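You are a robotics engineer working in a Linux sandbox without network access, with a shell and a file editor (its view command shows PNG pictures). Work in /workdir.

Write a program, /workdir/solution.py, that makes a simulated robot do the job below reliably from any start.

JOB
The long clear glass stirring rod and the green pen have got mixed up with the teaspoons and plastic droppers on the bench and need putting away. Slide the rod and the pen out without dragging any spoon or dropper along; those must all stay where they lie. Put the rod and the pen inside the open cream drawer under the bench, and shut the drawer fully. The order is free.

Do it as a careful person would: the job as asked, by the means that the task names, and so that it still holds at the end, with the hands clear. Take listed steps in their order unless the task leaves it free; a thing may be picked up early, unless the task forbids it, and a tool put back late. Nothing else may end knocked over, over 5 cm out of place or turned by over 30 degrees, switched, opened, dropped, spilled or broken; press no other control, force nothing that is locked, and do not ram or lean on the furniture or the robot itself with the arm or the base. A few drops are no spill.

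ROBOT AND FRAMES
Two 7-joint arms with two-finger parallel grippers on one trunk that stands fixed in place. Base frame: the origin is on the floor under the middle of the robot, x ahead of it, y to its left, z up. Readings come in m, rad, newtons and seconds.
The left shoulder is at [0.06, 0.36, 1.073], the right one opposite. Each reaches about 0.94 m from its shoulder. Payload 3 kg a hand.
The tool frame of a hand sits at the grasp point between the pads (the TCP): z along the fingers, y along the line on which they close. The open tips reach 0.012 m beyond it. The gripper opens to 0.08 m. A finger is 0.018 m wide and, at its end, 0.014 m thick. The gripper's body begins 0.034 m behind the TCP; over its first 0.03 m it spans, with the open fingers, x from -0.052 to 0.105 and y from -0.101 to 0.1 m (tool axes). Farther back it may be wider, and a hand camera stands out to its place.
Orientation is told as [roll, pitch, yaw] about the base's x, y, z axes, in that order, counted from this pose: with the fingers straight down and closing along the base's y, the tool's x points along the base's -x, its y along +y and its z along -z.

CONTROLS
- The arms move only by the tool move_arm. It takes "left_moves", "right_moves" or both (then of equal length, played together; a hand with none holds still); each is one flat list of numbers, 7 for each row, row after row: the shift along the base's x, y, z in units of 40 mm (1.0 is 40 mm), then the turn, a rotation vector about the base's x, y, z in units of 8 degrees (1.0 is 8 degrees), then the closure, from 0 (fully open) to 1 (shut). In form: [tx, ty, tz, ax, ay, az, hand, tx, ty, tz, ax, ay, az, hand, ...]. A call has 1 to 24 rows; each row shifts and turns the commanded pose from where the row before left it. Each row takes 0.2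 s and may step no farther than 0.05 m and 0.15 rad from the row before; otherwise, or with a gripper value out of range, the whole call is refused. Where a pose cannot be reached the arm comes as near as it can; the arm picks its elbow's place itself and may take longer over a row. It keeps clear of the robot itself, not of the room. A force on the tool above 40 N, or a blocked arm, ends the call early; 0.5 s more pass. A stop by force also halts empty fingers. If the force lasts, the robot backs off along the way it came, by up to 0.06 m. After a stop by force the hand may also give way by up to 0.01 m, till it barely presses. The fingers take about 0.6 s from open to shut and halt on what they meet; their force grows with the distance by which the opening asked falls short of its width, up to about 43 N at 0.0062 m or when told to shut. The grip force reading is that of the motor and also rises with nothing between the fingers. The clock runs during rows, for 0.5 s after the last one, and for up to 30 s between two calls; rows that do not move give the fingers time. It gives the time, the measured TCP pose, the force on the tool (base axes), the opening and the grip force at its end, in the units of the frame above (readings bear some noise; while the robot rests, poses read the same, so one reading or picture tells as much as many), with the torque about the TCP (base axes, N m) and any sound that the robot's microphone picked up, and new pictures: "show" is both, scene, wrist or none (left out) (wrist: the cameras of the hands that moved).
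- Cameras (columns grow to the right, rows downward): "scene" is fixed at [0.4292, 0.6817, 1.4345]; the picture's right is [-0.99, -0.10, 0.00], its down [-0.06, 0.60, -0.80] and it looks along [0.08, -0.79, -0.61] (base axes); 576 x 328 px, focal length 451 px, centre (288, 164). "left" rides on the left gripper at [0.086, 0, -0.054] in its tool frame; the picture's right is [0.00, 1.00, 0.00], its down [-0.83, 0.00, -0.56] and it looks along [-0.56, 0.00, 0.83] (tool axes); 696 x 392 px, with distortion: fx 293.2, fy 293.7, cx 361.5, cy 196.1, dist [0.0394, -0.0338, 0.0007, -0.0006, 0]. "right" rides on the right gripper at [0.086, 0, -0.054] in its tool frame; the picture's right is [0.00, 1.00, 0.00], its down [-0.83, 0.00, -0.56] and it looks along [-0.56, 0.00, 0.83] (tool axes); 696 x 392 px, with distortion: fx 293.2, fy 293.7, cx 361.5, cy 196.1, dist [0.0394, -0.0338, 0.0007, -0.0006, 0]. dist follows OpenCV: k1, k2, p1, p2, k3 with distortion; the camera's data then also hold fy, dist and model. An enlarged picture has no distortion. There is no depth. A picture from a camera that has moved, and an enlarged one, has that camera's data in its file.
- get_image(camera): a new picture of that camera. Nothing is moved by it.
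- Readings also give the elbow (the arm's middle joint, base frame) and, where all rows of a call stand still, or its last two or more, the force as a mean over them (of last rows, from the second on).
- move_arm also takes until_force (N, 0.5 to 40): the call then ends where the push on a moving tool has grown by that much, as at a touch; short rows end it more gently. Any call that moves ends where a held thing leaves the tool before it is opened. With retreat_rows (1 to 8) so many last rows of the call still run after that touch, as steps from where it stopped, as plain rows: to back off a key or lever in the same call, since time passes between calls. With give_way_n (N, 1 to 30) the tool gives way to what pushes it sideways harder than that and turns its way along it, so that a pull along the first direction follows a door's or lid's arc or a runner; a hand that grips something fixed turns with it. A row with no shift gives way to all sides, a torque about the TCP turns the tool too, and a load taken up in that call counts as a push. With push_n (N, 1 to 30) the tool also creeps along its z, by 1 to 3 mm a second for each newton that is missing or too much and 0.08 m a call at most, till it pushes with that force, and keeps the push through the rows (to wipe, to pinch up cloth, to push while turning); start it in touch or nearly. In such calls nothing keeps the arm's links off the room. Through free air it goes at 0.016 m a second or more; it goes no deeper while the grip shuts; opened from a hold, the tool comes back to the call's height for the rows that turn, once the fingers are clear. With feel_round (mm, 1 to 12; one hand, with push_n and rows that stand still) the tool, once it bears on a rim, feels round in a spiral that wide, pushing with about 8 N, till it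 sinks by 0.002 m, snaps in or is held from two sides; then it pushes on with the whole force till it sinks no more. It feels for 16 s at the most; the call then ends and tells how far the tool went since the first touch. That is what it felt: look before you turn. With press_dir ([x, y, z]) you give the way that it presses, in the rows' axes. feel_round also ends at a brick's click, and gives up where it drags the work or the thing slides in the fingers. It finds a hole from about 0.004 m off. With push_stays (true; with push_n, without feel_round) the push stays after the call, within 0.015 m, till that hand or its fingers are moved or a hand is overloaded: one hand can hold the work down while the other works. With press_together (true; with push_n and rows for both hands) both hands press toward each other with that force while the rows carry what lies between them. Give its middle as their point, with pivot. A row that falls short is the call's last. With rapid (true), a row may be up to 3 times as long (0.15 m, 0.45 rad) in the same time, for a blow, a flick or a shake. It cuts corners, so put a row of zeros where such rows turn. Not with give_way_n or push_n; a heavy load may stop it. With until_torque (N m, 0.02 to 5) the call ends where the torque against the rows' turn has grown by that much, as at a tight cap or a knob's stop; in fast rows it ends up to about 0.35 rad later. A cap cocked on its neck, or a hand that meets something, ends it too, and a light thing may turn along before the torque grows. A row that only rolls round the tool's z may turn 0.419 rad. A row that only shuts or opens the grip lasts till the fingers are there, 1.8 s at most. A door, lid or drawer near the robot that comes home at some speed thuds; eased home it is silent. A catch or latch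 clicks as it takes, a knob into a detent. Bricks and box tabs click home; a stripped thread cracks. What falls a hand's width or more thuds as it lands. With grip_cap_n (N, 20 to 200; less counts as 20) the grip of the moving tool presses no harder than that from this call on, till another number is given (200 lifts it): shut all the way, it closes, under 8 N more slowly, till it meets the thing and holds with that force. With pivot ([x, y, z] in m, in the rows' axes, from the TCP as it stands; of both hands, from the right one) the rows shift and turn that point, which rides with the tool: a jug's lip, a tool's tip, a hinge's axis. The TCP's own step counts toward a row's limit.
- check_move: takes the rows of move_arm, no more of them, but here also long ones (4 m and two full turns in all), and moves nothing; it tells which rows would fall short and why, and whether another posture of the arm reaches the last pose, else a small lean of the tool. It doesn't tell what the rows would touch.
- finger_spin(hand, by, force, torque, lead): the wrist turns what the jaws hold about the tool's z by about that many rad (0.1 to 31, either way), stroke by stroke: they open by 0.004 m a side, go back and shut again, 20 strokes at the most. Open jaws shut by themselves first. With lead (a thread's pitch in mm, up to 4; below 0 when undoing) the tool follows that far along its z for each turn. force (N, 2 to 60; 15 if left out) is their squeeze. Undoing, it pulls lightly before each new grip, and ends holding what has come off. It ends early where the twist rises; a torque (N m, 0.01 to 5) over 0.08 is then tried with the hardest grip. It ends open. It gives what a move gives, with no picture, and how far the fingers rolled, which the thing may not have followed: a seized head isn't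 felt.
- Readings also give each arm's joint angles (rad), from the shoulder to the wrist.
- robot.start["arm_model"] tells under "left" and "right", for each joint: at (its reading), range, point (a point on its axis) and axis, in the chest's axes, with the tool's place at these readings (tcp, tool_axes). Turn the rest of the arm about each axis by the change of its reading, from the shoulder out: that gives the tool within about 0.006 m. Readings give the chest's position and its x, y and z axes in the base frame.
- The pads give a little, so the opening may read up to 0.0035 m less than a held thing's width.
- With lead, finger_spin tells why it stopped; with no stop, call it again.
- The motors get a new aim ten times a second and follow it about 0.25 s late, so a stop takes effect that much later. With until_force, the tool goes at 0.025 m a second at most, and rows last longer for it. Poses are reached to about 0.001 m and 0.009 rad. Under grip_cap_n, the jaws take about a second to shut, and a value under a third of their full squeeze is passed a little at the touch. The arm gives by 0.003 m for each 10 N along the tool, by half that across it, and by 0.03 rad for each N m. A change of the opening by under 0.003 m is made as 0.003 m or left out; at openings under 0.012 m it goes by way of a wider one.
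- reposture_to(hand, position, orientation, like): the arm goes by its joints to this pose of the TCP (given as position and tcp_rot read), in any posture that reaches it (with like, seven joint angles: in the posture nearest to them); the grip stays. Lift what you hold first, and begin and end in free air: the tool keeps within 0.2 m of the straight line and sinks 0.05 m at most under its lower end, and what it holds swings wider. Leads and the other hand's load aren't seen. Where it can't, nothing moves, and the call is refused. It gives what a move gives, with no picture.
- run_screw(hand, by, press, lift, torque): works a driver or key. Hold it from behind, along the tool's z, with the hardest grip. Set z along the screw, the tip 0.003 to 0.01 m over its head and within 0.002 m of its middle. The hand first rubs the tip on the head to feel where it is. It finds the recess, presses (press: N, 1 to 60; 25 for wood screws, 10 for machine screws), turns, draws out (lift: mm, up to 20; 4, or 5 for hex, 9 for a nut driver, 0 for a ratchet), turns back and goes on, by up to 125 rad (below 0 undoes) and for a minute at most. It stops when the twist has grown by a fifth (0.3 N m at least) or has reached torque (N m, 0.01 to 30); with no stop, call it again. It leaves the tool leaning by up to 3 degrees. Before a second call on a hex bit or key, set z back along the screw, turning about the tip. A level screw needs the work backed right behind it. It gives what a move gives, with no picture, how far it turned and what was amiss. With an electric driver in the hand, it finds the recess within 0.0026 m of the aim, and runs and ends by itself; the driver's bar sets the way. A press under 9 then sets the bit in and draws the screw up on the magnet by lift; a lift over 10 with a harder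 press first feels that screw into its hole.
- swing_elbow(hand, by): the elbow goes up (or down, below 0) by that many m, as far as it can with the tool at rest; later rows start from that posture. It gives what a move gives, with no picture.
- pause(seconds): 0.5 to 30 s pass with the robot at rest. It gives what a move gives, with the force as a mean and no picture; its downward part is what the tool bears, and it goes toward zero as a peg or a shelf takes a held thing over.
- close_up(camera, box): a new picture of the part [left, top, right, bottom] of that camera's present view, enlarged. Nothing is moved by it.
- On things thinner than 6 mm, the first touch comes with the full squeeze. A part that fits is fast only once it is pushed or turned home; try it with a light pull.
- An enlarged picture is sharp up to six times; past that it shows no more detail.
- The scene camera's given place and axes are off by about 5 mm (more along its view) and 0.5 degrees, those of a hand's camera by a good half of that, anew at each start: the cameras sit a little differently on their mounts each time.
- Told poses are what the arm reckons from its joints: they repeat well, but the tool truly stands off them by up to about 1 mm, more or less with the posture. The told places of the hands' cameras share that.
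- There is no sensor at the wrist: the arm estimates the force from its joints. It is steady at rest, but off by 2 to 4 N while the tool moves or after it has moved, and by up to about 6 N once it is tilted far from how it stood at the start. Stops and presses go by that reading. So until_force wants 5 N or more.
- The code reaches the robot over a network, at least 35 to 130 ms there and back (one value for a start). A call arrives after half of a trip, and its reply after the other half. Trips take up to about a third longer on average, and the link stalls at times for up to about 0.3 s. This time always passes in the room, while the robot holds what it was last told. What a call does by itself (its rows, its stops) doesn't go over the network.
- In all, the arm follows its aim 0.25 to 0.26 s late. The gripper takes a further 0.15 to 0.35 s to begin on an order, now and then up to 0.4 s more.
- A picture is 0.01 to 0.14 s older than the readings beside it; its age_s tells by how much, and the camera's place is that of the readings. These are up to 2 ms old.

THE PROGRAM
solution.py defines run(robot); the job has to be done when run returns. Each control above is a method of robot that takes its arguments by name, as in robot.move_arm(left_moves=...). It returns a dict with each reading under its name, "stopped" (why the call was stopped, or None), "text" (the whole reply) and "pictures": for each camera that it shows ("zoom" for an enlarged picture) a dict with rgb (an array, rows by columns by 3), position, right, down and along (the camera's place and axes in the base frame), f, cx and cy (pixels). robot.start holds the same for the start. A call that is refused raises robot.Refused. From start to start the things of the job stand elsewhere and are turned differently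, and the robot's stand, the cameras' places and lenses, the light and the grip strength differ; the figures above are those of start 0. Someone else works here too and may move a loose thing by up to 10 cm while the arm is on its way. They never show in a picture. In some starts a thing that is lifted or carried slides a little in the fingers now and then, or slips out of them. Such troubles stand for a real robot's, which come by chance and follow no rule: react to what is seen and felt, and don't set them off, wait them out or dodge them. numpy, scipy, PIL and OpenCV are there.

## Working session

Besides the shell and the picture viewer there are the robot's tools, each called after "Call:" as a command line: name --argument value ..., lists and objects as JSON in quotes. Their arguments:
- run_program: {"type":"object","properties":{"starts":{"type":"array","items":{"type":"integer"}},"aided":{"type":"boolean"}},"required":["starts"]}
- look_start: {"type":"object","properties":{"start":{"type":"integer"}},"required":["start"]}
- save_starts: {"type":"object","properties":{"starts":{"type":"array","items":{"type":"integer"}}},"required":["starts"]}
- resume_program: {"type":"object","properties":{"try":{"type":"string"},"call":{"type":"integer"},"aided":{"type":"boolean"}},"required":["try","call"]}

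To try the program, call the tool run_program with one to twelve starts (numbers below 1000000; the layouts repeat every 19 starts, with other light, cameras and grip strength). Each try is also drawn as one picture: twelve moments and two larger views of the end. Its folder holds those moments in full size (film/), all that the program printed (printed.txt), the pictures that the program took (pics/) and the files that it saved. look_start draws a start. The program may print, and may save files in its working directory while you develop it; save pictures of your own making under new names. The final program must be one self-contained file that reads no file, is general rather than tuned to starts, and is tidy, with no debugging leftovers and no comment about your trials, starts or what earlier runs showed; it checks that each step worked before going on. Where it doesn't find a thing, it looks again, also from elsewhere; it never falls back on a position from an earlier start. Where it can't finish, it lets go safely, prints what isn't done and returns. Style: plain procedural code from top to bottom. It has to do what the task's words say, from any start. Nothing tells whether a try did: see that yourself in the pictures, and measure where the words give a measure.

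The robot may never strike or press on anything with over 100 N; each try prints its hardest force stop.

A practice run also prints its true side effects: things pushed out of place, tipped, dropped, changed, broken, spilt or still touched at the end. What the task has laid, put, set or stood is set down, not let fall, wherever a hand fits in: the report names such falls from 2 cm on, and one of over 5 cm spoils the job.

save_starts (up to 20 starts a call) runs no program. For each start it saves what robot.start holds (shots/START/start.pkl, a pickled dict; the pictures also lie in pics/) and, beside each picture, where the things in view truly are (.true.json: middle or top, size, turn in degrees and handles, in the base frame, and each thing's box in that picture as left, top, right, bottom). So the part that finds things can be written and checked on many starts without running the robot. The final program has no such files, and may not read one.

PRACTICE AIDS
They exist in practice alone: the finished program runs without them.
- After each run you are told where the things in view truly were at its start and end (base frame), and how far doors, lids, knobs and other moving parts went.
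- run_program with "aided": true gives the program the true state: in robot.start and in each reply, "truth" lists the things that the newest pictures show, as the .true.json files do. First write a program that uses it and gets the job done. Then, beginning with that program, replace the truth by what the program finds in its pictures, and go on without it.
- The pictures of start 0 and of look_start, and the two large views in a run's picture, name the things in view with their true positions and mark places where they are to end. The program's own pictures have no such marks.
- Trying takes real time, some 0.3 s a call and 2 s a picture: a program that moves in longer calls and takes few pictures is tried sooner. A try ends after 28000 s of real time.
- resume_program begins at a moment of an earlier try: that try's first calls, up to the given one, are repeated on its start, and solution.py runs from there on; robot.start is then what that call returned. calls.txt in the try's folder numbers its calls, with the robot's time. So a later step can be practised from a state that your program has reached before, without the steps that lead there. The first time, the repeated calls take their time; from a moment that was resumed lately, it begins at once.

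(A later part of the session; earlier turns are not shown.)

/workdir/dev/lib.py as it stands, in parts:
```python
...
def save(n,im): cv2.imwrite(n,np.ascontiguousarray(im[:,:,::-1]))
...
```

Call:
run_program --starts '[200,201,202,203,204,205,206,207,208,209]'

```text
start 200: the program ran to its end; ended at 150 s after 83 calls; force stops 1, the hardest at 40 N; side effects: none; picture: runs/024_start200/film.png
truly, at the start (base frame, m): stirring rod middle [0.67, 0.006, 0.803], turned -86.0 degrees; valves drawer middle [0.56, -0.12, 0.622], slid to 0.25 (shut 0.0, open 0.38); pen middle [0.67, 0.22, 0.805], turned -90.0 degrees; teaspoon middle [0.72, 0.08, 0.807], turned -80.0 degrees; teaspoon middle [0.675, 0.38, 0.807], turned -70.0 degrees; dropper middle [0.72, 0.25, 0.807], turned -100.0 degrees; teaspoon middle [0.675, -0.25, 0.807], turned 70.0 degrees; left instrument stand flow dial middle [0.77, -0.022, 0.86], turned to 0.0 degrees (shut 0.0, open 240.0)
truly, at the end (base frame, m): valves drawer middle [0.81, -0.12, 0.622], slid to 0.0 (shut 0.0, open 0.38); teaspoon middle [0.72, 0.08, 0.807], turned -80.0 degrees; dropper middle [0.854, -0.076, 0.807], turned -7.0 degrees; teaspoon middle [0.675, -0.25, 0.807], turned 70.0 degrees; left instrument stand flow dial middle [0.77, -0.022, 0.86], turned to 0.0 degrees (shut 0.0, open 240.0); left instrument stand range dial middle [0.79, -0.022, 1.174], turned to 0.0 degrees (shut 0.0, open 240.0); left instrument stand zero dial middle [0.79, 0.033, 1.174], turned to 120.0 degrees (shut 0.0, open 240.0)
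truly, parts that move: valves drawer slides from 0 (shut) to 380 (open) mm: 250 at the start, -0 to 303 on the way, 0 at the end; left instrument stand flow dial turns from 0 (shut) to 240 (open) degrees: 0 at the start, 0 to 0 on the way, 0 at the end; eluents cupboard door turns from 0 (shut) to 100 (open) degrees: 0 at the start, 0 to 0 on the way, 0 at the end; left instrument stand range dial turns from 0 (shut) to 240 (open) degrees: 0 at the start, 0 to 0 on the way, 0 at the end; left instrument stand zero dial turns from 0 (shut) to 240 (open) degrees: 120 at the start, 120 to 120 on the way, 120 at the end
The rod and the pen are in the drawer, and the drawer is shut.

start 201: the program ran to its end; ended at 153 s after 85 calls; force stops 0; side effects: none; picture: runs/024_start201/film.png
truly, at the start (base frame, m): stirring rod middle [0.67, -0.045, 0.803], turned -90.0 degrees; valves drawer middle [0.56, -0.22, 0.622], slid to 0.25 (shut 0.0, open 0.38); pen middle [0.67, 0.205, 0.805], turned -90.0 degrees; teaspoon middle [0.753, 0.061, 0.807], turned -98.0 degrees; dropper middle [0.802, -0.291, 0.807], turned -160.0 degrees; dropper middle [0.72, 0.235, 0.807], turned -100.0 degrees; teaspoon middle [0.675, -0.265, 0.807], turned 70.0 degrees; left instrument stand zero dial middle [0.79, -0.067, 1.174], turned to 120.0 degrees (shut 0.0, open 240.0); teaspoon middle [0.675, 0.365, 0.807], turned -70.0 degrees; left instrument stand range dial middle [0.79, -0.122, 1.174], turned to 0.0 degrees (shut 0.0, open 240.0); left instrument stand flow dial middle [0.77, -0.122, 0.86], turned to 0.0 degrees (shut 0.0, open 240.0)
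truly, at the end (base frame, m): valves drawer middle [0.81, -0.22, 0.622], slid to 0.0 (shut 0.0, open 0.38); teaspoon middle [0.753, 0.061, 0.807], turned -98.0 degrees; dropper middle [0.802, -0.291, 0.807], turned -160.0 degrees; teaspoon middle [0.675, -0.265, 0.807], turned 70.0 degrees; left instrument stand flow dial middle [0.77, -0.122, 0.86], turned to 0.0 degrees (shut 0.0, open 240.0); left instrument stand range dial middle [0.79, -0.122, 1.174], turned to 0.0 degrees (shut 0.0, open 240.0); left instrument stand zero dial middle [0.79, -0.067, 1.174], turned to 120.0 degrees (shut 0.0, open 240.0)
truly, parts that move: valves drawer slides from 0 (shut) to 380 (open) mm: 250 at the start, -0 to 308.3 on the way, 0 at the end; left instrument stand zero dial turns from 0 (shut) to 240 (open) degrees: 120 at the start, 120 to 120 on the way, 120 at the end; left instrument stand range dial turns from 0 (shut) to 240 (open) degrees: 0 at the start, 0 to 0 on the way, 0 at the end; left instrument stand flow dial turns from 0 (shut) to 240 (open) degrees: 0 at the start, 0 to 0 on the way, 0 at the end
The rod and the pen are in the drawer, and the drawer is shut.

start 202: the program ran to its end; ended at 150 s after 83 calls; force stops 0; side effects: none; picture: runs/024_start202/film.png
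truly, at the start (base frame, m): stirring rod middle [0.72, -0.064, 0.803], turned -90.0 degrees; valves drawer middle [0.61, -0.17, 0.622], slid to 0.25 (shut 0.0, open 0.38); pen middle [0.711, 0.175, 0.805], turned 80.0 degrees; teaspoon middle [0.77, 0.046, 0.807], turned -80.0 degrees; dropper middle [0.884, -0.258, 0.807], turned -116.0 degrees; teaspoon middle [0.725, -0.284, 0.807], turned 70.0 degrees; dropper middle [0.77, 0.216, 0.807], turned -100.0 degrees; teaspoon middle [0.725, 0.346, 0.807], turned -70.0 degrees; left instrument stand zero dial middle [0.84, -0.017, 1.174], turned to 120.0 degrees (shut 0.0, open 240.0); left instrument stand flow dial middle [0.82, -0.072, 0.86], turned to 0.0 degrees (shut 0.0, open 240.0); left instrument stand range dial middle [0.84, -0.072, 1.174], turned to 0.0 degrees (shut 0.0, open 240.0)
truly, at the end (base frame, m): valves drawer middle [0.86, -0.17, 0.622], slid to 0.0 (shut 0.0, open 0.38); teaspoon middle [0.77, 0.046, 0.807], turned -80.0 degrees; dropper middle [0.884, -0.258, 0.807], turned -116.0 degrees; teaspoon middle [0.725, -0.284, 0.807], turned 70.0 degrees; left instrument stand flow dial middle [0.82, -0.072, 0.86], turned to 0.0 degrees (shut 0.0, open 240.0); left instrument stand range dial middle [0.84, -0.072, 1.174], turned to 0.0 degrees (shut 0.0, open 240.0); left instrument stand zero dial middle [0.84, -0.017, 1.174], turned to 120.0 degrees (shut 0.0, open 240.0)
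truly, parts that move: valves drawer slides from 0 (shut) to 380 (open) mm: 250 at the start, -0 to 309.2 on the way, 0 at the end; left instrument stand zero dial turns from 0 (shut) to 240 (open) degrees: 120 at the start, 120 to 120 on the way, 120 at the end; left instrument stand flow dial turns from 0 (shut) to 240 (open) degrees: 0 at the start, 0 to 0 on the way, 0 at the end; left instrument stand range dial turns from 0 (shut) to 240 (open) degrees: 0 at the start, 0 to 0 on the way, 0 at the end
The rod and the pen are in the drawer, and the drawer is shut.

start 203: the program ran to its end; ended at 148 s after 83 calls; force stops 0; side effects: none; picture: runs/024_start203/film.png
truly, at the start (base frame, m): stirring rod middle [0.677, 0.2, 0.803], turned -45.0 degrees; valves drawer middle [0.693, 0.028, 0.622], slid to 0.25 (shut 0.0, open 0.38); pen middle [0.5, 0.377, 0.805], turned -45.0 degrees; teaspoon middle [0.666, 0.311, 0.807], turned -41.0 degrees; dropper middle [0.818, 0.216, 0.807], turned -149.0 degrees; dropper middle [0.514, 0.433, 0.807], turned -55.0 degrees; teaspoon middle [0.39, 0.494, 0.807], turned -25.0 degrees; left instrument stand zero dial middle [0.747, 0.299, 1.174], turned to 120.0 degrees (shut 0.0, open 240.0); left instrument stand flow dial middle [0.772, 0.246, 0.86], turned to 0.0 degrees (shut 0.0, open 240.0); left instrument stand range dial middle [0.786, 0.26, 1.174], turned to 0.0 degrees (shut 0.0, open 240.0)
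truly, at the end (base frame, m): valves drawer middle [0.87, 0.205, 0.622], slid to 0.0 (shut 0.0, open 0.38); teaspoon middle [0.666, 0.311, 0.807], turned -41.0 degrees; dropper middle [0.818, 0.216, 0.807], turned -149.0 degrees; teaspoon middle [0.836, 0.048, 0.807], turned 115.0 degrees; left instrument stand flow dial middle [0.772, 0.246, 0.86], turned to 0.0 degrees (shut 0.0, open 240.0); left instrument stand range dial middle [0.786, 0.26, 1.174], turned to 0.0 degrees (shut 0.0, open 240.0); left instrument stand zero dial middle [0.747, 0.299, 1.174], turned to 120.0 degrees (shut 0.0, open 240.0)
truly, parts that move: valves drawer slides from 0 (shut) to 380 (open) mm: 250 at the start, -0 to 302.4 on the way, 0 at the end; left instrument stand zero dial turns from 0 (shut) to 240 (open) degrees: 120 at the start, 120 to 120 on the way, 120 at the end; left instrument stand flow dial turns from 0 (shut) to 240 (open) degrees: 0 at the start, 0 to 0 on the way, 0 at the end; left instrument stand range dial turns from 0 (shut) to 240 (open) degrees: 0 at the start, 0 to 0 on the way, 0 at the end; eluents cupboard door turns from 0 (shut) to 100 (open) degrees: 0 at the start, 0 to 0 on the way, 0 at the end
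The rod and the pen are in the drawer, and the drawer is shut.

start 204: the program ran to its end; ended at 145 s after 83 calls; force stops 0; side effects: none; picture: runs/024_start204/film.png
truly, at the start (base frame, m): stirring rod middle [0.67, 0.023, 0.803], turned -90.0 degrees; valves drawer middle [0.56, -0.12, 0.622], slid to 0.25 (shut 0.0, open 0.38); pen middle [0.67, 0.273, 0.805], turned -90.0 degrees; teaspoon middle [0.727, 0.092, 0.807], turned -111.0 degrees; dropper middle [0.852, -0.15, 0.807], turned -155.0 degrees; teaspoon middle [0.675, -0.197, 0.807], turned 70.0 degrees; left instrument stand range dial middle [0.79, -0.022, 1.174], turned to 0.0 degrees (shut 0.0, open 240.0); left instrument stand flow dial middle [0.77, -0.022, 0.86], turned to 0.0 degrees (shut 0.0, open 240.0); left instrument stand zero dial middle [0.79, 0.033, 1.174], turned to 120.0 degrees (shut 0.0, open 240.0); dropper middle [0.72, 0.303, 0.807], turned -100.0 degrees; teaspoon middle [0.675, 0.433, 0.807], turned -70.0 degrees; bottle cap middle [0.79, -0.646, 0.963], turned -90.0 degrees
truly, at the end (base frame, m): valves drawer middle [0.81, -0.12, 0.622], slid to 0.0 (shut 0.0, open 0.38); teaspoon middle [0.727, 0.092, 0.807], turned -111.0 degrees; dropper middle [0.852, -0.15, 0.807], turned -155.0 degrees; teaspoon middle [0.675, -0.197, 0.807], turned 70.0 degrees; left instrument stand flow dial middle [0.77, -0.022, 0.86], turned to 0.0 degrees (shut 0.0, open 240.0); left instrument stand range dial middle [0.79, -0.022, 1.174], turned to 0.0 degrees (shut 0.0, open 240.0); left instrument stand zero dial middle [0.79, 0.033, 1.174], turned to 120.0 degrees (shut 0.0, open 240.0)
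truly, parts that move: valves drawer slides from 0 (shut) to 380 (open) mm: 250 at the start, -0 to 308.4 on the way, 0 at the end; left instrument stand range dial turns from 0 (shut) to 240 (open) degrees: 0 at the start, 0 to 0 on the way, 0 at the end; left instrument stand flow dial turns from 0 (shut) to 240 (open) degrees: 0 at the start, 0 to 0 on the way, 0 at the end; left instrument stand zero dial turns from 0 (shut) to 240 (open) degrees: 120 at the start, 120 to 120 on the way, 120 at the end; eluents cupboard door turns from 0 (shut) to 100 (open) degrees: 0 at the start, 0 to 0 on the way, 0 at the end
The rod and the pen are in the drawer, and the drawer is shut.

start 205: the program ran to its end; ended at 166 s after 94 calls; force stops 0; side effects: none; picture: runs/024_start205/film.png
truly, at the start (base frame, m): stirring rod middle [0.607, 0.118, 0.803], turned -111.0 degrees; valves drawer middle [0.51, 0.03, 0.622], slid to 0.25 (shut 0.0, open 0.38); pen middle [0.598, 0.339, 0.805], turned -90.0 degrees; teaspoon middle [0.688, 0.204, 0.807], turned 91.0 degrees; dropper middle [0.76, -0.051, 0.807], turned 20.0 degrees; teaspoon middle [0.625, -0.091, 0.807], turned 70.0 degrees; dropper middle [0.67, 0.409, 0.807], turned -100.0 degrees; teaspoon middle [0.625, 0.539, 0.807], turned -70.0 degrees; left instrument stand zero dial middle [0.74, 0.183, 1.174], turned to 120.0 degrees (shut 0.0, open 240.0); left instrument stand flow dial middle [0.72, 0.128, 0.86], turned to 0.0 degrees (shut 0.0, open 240.0); left instrument stand range dial middle [0.74, 0.128, 1.174], turned to 0.0 degrees (shut 0.0, open 240.0)
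truly, at the end (base frame, m): valves drawer middle [0.76, 0.03, 0.622], slid to 0.0 (shut 0.0, open 0.38); teaspoon middle [0.688, 0.204, 0.807], turned 91.0 degrees; dropper middle [0.76, -0.051, 0.807], turned 20.0 degrees; teaspoon middle [0.625, -0.091, 0.807], turned 70.0 degrees; left instrument stand flow dial middle [0.72, 0.128, 0.86], turned to 0.0 degrees (shut 0.0, open 240.0); bottle cap middle [0.74, -0.496, 0.963], turned -90.0 degrees; left instrument stand range dial middle [0.74, 0.128, 1.174], turned to 0.0 degrees (shut 0.0, open 240.0); left instrument stand zero dial middle [0.74, 0.183, 1.174], turned to 120.0 degrees (shut 0.0, open 240.0); lab bottle middle [0.74, -0.496, 0.892], turned -90.0 degrees
truly, parts that move: valves drawer slides from 0 (shut) to 380 (open) mm: 250 at the start, -0 to 306.4 on the way, 0 at the end; left instrument stand zero dial turns from 0 (shut) to 240 (open) degrees: 120 at the start, 120 to 120 on the way, 120 at the end; left instrument stand flow dial turns from 0 (shut) to 240 (open) degrees: 0 at the start, 0 to 0 on the way, 0 at the end; left instrument stand range dial turns from 0 (shut) to 240 (open) degrees: 0 at the start, 0 to 0 on the way, 0 at the end
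Setback: the rod no longer lies where it was seen.
The rod and the pen are in the drawer, and the drawer is shut.

start 206: the program ran to its end; ended at 143 s after 83 calls; force stops 0; side effects: none; picture: runs/024_start206/film.png
truly, at the start (base frame, m): stirring rod middle [0.57, 0.07, 0.803], turned -90.0 degrees; valves drawer middle [0.46, -0.02, 0.622], slid to 0.25 (shut 0.0, open 0.38); pen middle [0.57, 0.32, 0.805], turned -90.0 degrees; teaspoon middle [0.608, 0.051, 0.807], turned 95.0 degrees; dropper middle [0.672, 0.125, 0.807], turned -90.0 degrees; teaspoon middle [0.575, -0.15, 0.807], turned 70.0 degrees; dropper middle [0.62, 0.35, 0.807], turned -100.0 degrees; teaspoon middle [0.575, 0.48, 0.807], turned -70.0 degrees; left instrument stand flow dial middle [0.67, 0.078, 0.86], turned to 0.0 degrees (shut 0.0, open 240.0)
truly, at the end (base frame, m): valves drawer middle [0.71, -0.02, 0.622], slid to 0.0 (shut 0.0, open 0.38); teaspoon middle [0.608, 0.051, 0.807], turned 95.0 degrees; dropper middle [0.672, 0.125, 0.807], turned -90.0 degrees; teaspoon middle [0.575, -0.15, 0.807], turned 70.0 degrees; left instrument stand flow dial middle [0.67, 0.078, 0.86], turned to 0.0 degrees (shut 0.0, open 240.0); bottle cap middle [0.69, -0.546, 0.963], turned -90.0 degrees; lab bottle middle [0.69, -0.546, 0.892], turned -90.0 degrees; left instrument stand zero dial middle [0.69, 0.133, 1.174], turned to 120.0 degrees (shut 0.0, open 240.0); carbonate eluent line middle [0.727, -0.612, 0.957]
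truly, parts that move: valves drawer slides from 0 (shut) to 380 (open) mm: 250 at the start, -0 to 307.3 on the way, 0 at the end; left instrument stand flow dial turns from 0 (shut) to 240 (open) degrees: 0 at the start, 0 to 0 on the way, 0 at the end; eluents cupboard door turns from 0 (shut) to 100 (open) degrees: 0 at the start, 0 to 0 on the way, 0 at the end; left instrument stand zero dial turns from 0 (shut) to 240 (open) degrees: 120 at the start, 120 to 120 on the way, 120 at the end
The rod and the pen are in the drawer, and the drawer is shut.

start 207: the program ran to its end; ended at 175 s after 103 calls; force stops 0; side effects: none; picture: runs/024_start207/film.png
truly, at the start (base frame, m): stirring rod middle [0.569, 0.441, 0.803], turned -58.0 degrees; valves drawer middle [0.516, 0.347, 0.622], slid to 0.25 (shut 0.0, open 0.38); pen middle [0.419, 0.6, 0.805], turned 157.0 degrees; teaspoon middle [0.768, 0.66, 0.807], turned -138.0 degrees; dropper middle [0.801, 0.473, 0.807], turned 17.0 degrees; left instrument stand flow dial middle [0.595, 0.564, 0.86], turned to 0.0 degrees (shut 0.0, open 240.0); left instrument stand zero dial middle [0.571, 0.617, 1.174], turned to 120.0 degrees (shut 0.0, open 240.0); left instrument stand range dial middle [0.61, 0.578, 1.174], turned to 0.0 degrees (shut 0.0, open 240.0); dropper middle [0.46, 0.686, 0.807], turned -55.0 degrees; teaspoon middle [0.336, 0.746, 0.807], turned -25.0 degrees; teaspoon middle [0.781, 0.301, 0.807], turned 115.0 degrees; supply box middle [0.599, 0.549, 0.61], turned -51.0 degrees
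truly, at the end (base frame, m): valves drawer middle [0.693, 0.523, 0.622], slid to 0.0 (shut 0.0, open 0.38); teaspoon middle [0.768, 0.66, 0.807], turned -138.0 degrees; dropper middle [0.801, 0.473, 0.807], turned 17.0 degrees; left instrument stand flow dial middle [0.595, 0.564, 0.86], turned to 0.0 degrees (shut 0.0, open 240.0); left instrument stand range dial middle [0.61, 0.578, 1.174], turned to 0.0 degrees (shut 0.0, open 240.0); teaspoon middle [0.781, 0.301, 0.807], turned 115.0 degrees; left instrument stand zero dial middle [0.571, 0.617, 1.174], turned to 120.0 degrees (shut 0.0, open 240.0)
truly, parts that move: valves drawer slides from 0 (shut) to 380 (open) mm: 250 at the start, -0 to 284.2 on the way, 0 at the end; left instrument stand flow dial turns from 0 (shut) to 240 (open) degrees: 0 at the start, 0 to 0 on the way, 0 at the end; left instrument stand zero dial turns from 0 (shut) to 240 (open) degrees: 120 at the start, 120 to 120 on the way, 120 at the end; left instrument stand range dial turns from 0 (shut) to 240 (open) degrees: 0 at the start, 0 to 0 on the way, 0 at the end
Setback: the pen no longer lies where it was seen.
The rod and the pen are in the drawer, and the drawer is shut.

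start 208: the program ran to its end; ended at 160 s after 93 calls; force stops 0; side effects: none; picture: runs/024_start208/film.png
truly, at the start (base frame, m): stirring rod middle [0.65, 0.012, 0.803], turned -100.0 degrees; valves drawer middle [0.56, -0.17, 0.622], slid to 0.25 (shut 0.0, open 0.38); pen middle [0.67, 0.258, 0.805], turned -90.0 degrees; teaspoon middle [0.723, 0.05, 0.807], turned 89.0 degrees; dropper middle [0.815, -0.274, 0.807], turned -40.0 degrees; dropper middle [0.72, 0.288, 0.807], turned -100.0 degrees; teaspoon middle [0.675, -0.212, 0.807], turned 70.0 degrees; teaspoon middle [0.675, 0.418, 0.807], turned -70.0 degrees; left instrument stand flow dial middle [0.77, -0.072, 0.86], turned to 0.0 degrees (shut 0.0, open 240.0)
truly, at the end (base frame, m): valves drawer middle [0.81, -0.17, 0.622], slid to 0.0 (shut 0.0, open 0.38); teaspoon middle [0.723, 0.05, 0.807], turned 89.0 degrees; dropper middle [0.815, -0.274, 0.807], turned -40.0 degrees; teaspoon middle [0.675, -0.212, 0.807], turned 70.0 degrees; left instrument stand flow dial middle [0.77, -0.072, 0.86], turned to 0.0 degrees (shut 0.0, open 240.0)
truly, parts that move: valves drawer slides from 0 (shut) to 380 (open) mm: 250 at the start, -0 to 304.6 on the way, 0 at the end; left instrument stand flow dial turns from 0 (shut) to 240 (open) degrees: 0 at the start, 0 to 0 on the way, 0 at the end
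Setback: the pen no longer lies where it was seen.
The rod and the pen are in the drawer, and the drawer is shut.

start 209: the program ran to its end; ended at 145 s after 84 calls; force stops 0; side effects: none; picture: runs/024_start209/film.png
truly, at the start (base frame, m): stirring rod middle [0.72, -0.068, 0.803], turned -90.0 degrees; valves drawer middle [0.61, -0.12, 0.622], slid to 0.25 (shut 0.0, open 0.38); pen middle [0.712, 0.158, 0.805], turned 90.0 degrees; teaspoon middle [0.836, -0.132, 0.807], turned 149.0 degrees; dropper middle [0.892, -0.28, 0.807], turned 19.0 degrees; dropper middle [0.77, 0.212, 0.807], turned -100.0 degrees; teaspoon middle [0.725, 0.342, 0.807], turned -70.0 degrees; teaspoon middle [0.725, -0.288, 0.807], turned 70.0 degrees; left instrument stand flow dial middle [0.82, -0.022, 0.86], turned to 0.0 degrees (shut 0.0, open 240.0); left instrument stand zero dial middle [0.84, 0.033, 1.174], turned to 120.0 degrees (shut 0.0, open 240.0); left instrument stand range dial middle [0.84, -0.022, 1.174], turned to 0.0 degrees (shut 0.0, open 240.0); bottle cap middle [0.84, -0.646, 0.963], turned -90.0 degrees; lab bottle middle [0.84, -0.646, 0.892], turned -90.0 degrees
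truly, at the end (base frame, m): stirring rod middle [0.848, -0.107, 0.587], turned -90.0 degrees; valves drawer middle [0.86, -0.12, 0.622], slid to 0.0 (shut 0.0, open 0.38); pen middle [0.884, -0.077, 0.588], turned 90.0 degrees; teaspoon middle [0.836, -0.132, 0.807], turned 149.0 degrees; dropper middle [0.892, -0.28, 0.807], turned 19.0 degrees; teaspoon middle [0.725, -0.288, 0.807], turned 70.0 degrees; left instrument stand flow dial middle [0.82, -0.022, 0.86], turned to 0.0 degrees (shut 0.0, open 240.0); left instrument stand range dial middle [0.84, -0.022, 1.174], turned to 0.0 degrees (shut 0.0, open 240.0); left instrument stand zero dial middle [0.84, 0.033, 1.174], turned to 120.0 degrees (shut 0.0, open 240.0)
truly, parts that move: valves drawer slides from 0 (shut) to 380 (open) mm: 250 at the start, -0 to 307.8 on the way, 0 at the end; left instrument stand flow dial turns from 0 (shut) to 240 (open) degrees: 0 at the start, 0 to 0 on the way, 0 at the end; left instrument stand zero dial turns from 0 (shut) to 240 (open) degrees: 120 at the start, 120 to 120 on the way, 120 at the end; left instrument stand range dial turns from 0 (shut) to 240 (open) degrees: 0 at the start, 0 to 0 on the way, 0 at the end; eluents cupboard door turns from 0 (shut) to 100 (open) degrees: 0 at the start, 0 to 0 on the way, 0 at the end
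The rod and the pen are in the drawer, and the drawer is shut.
```

```bash
cd /workdir/runs; ls 024_start200 024_start200/pics 024_start200/film | head -80; cat 024_start200/calls.txt | tail -30 | cut -c1-160
```

```text
024_start200:
calls.txt
film
film.png
pics
printed.txt
solution.py

024_start200/film:
00_0s.png
01_12s.png
02_24s.png
03_37s.png
04_48s.png
05_62s.png
06_77s.png
07_91s.png
08_105s.png
09_125s.png
10_140s.png
11_150s.png

024_start200/pics:
000_left.json
000_left.png
000_right.json
000_right.png
000_scene.json
000_scene.png
005_left.json
005_left.png
008_left.json
008_left.png
019_left.json
019_left.png
023_left.json
023_left.png
026_left.json
026_left.png
030_left.json
030_left.png
032_left.json
032_left.png
055_left.json
055_left.png
059_left.json
059_left.png
061_left.json
061_left.png
083_left.json
083_left.png
104_left.json
104_left.png
54 91.0 s move_arm
55 92.2 s move_arm
56 93.6 s move_arm
57 96.9 s move_arm
58 99.9 s move_arm
59 101.0 s move_arm
60 105.0 s move_arm
61 106.8 s move_arm
62 108.0 s move_arm
63 110.0 s move_arm
64 110.2 s check_move
65 113.8 s move_arm
66 114.0 s get_image
67 114.2 s check_move
68 116.0 s move_arm
69 117.4 s move_arm
70 119.4 s move_arm
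71 124.9 s move_arm
72 129.5 s move_arm
73 131.3 s move_arm
74 131.4 s check_move
75 132.9 s move_arm
76 134.7 s move_arm
77 140.1 s move_arm
78 141.3 s move_arm
79 145.2 s move_arm
80 147.7 s move_arm
81 147.8 s check_move
82 149.6 s move_arm
83 149.8 s get_image
```

```bash
cd /workdir/dev; cat > mont.py <<'E'
import sys,glob,numpy as np
from PIL import Image,ImageDraw
dirs=sorted(glob.glob(f'/workdir/runs/{sys.argv[1]}_start*'))
W,H=696,392
ims=[]
for d in dirs:
    p=sorted(f for f in glob.glob(d+'/pics/*.png') if 'scene' not in f)
    im=Image.open(p[-2]).convert('RGB').crop((100,0,620,330));ImageDraw.Draw(im).text((5,5),d[-12:],fill='red');ims.append(im)
c=3;r=(len(ims)+c-1)//c
o=Image.new('RGB',(520*c,330*r))
for i,im in enumerate(ims):o.paste(im,(520*(i%c),330*(i//c)))
o.save('mont.png')
E
python3 mont.py 024
```

```text
(no output)
```

View /workdir/dev/mont.png

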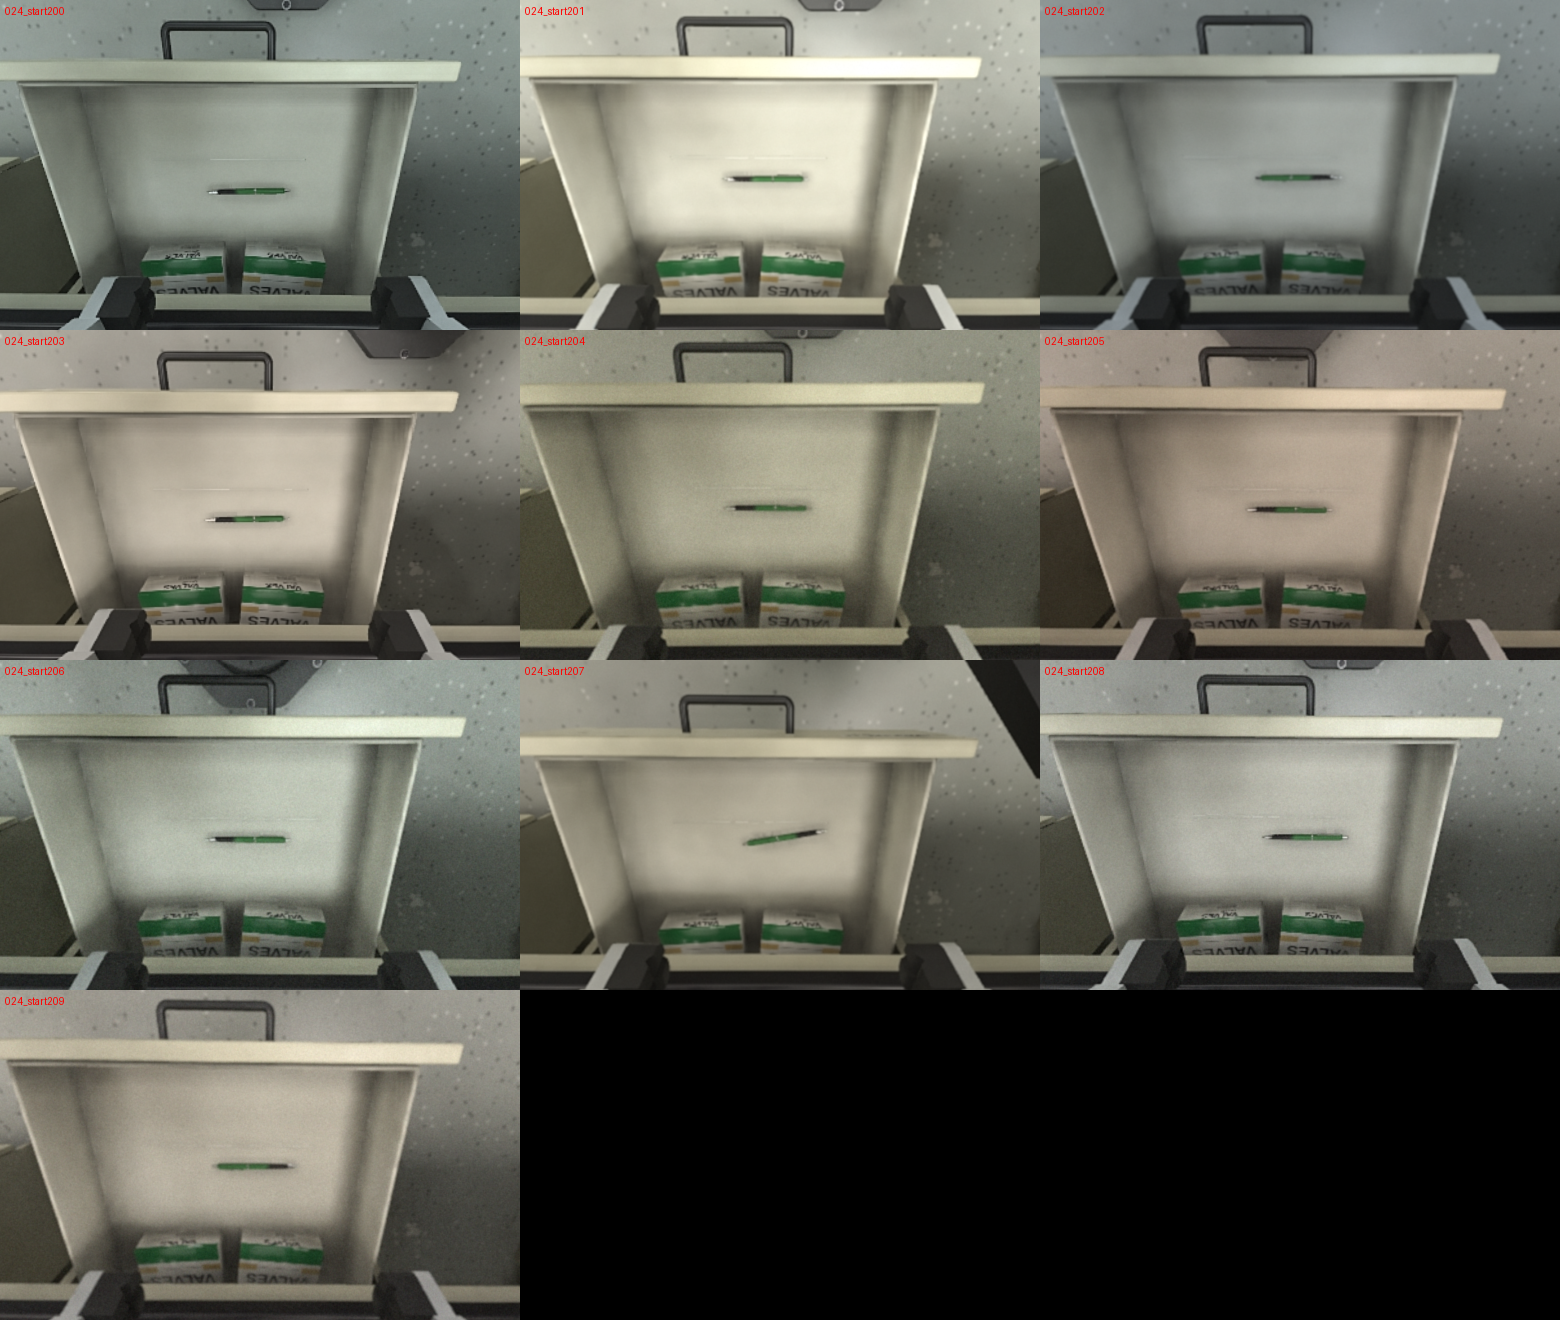

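```bash
cd /workdir/dev; cat > mont.py <<'E'
import sys,glob,numpy as np,cv2
from PIL import Image,ImageDraw
dirs=sorted(glob.glob(f'/workdir/runs/{sys.argv[1]}_start*'))
ims=[]
for d in dirs:
    p=sorted(f for f in glob.glob(d+'/pics/*.png') if 'scene' not in f)
    a=np.array(Image.open(p[-2]).convert('RGB')).astype(np.float32)[115:225,205:465]
    g=cv2.blur(a.mean(2),(7,1));h=(g-cv2.GaussianBlur(g,(0,0),3))
    h=np.clip(128+h*28,0,255).astype(np.uint8)
    im=Image.fromarray(h).convert('RGB').resize((390,165),Image.BICUBIC);ImageDraw.Draw(im).text((5,5),d.split('/')[-1],fill='red');ims.append(im)
c=4;r=(len(ims)+c-1)//c
o=Image.new('RGB',(390*c,165*r))
for i,im in enumerate(ims):o.paste(im,(390*(i%c),165*(i//c)))
o.save('mont.png')
E
python3 mont.py 024
```

```text
(no output)
```

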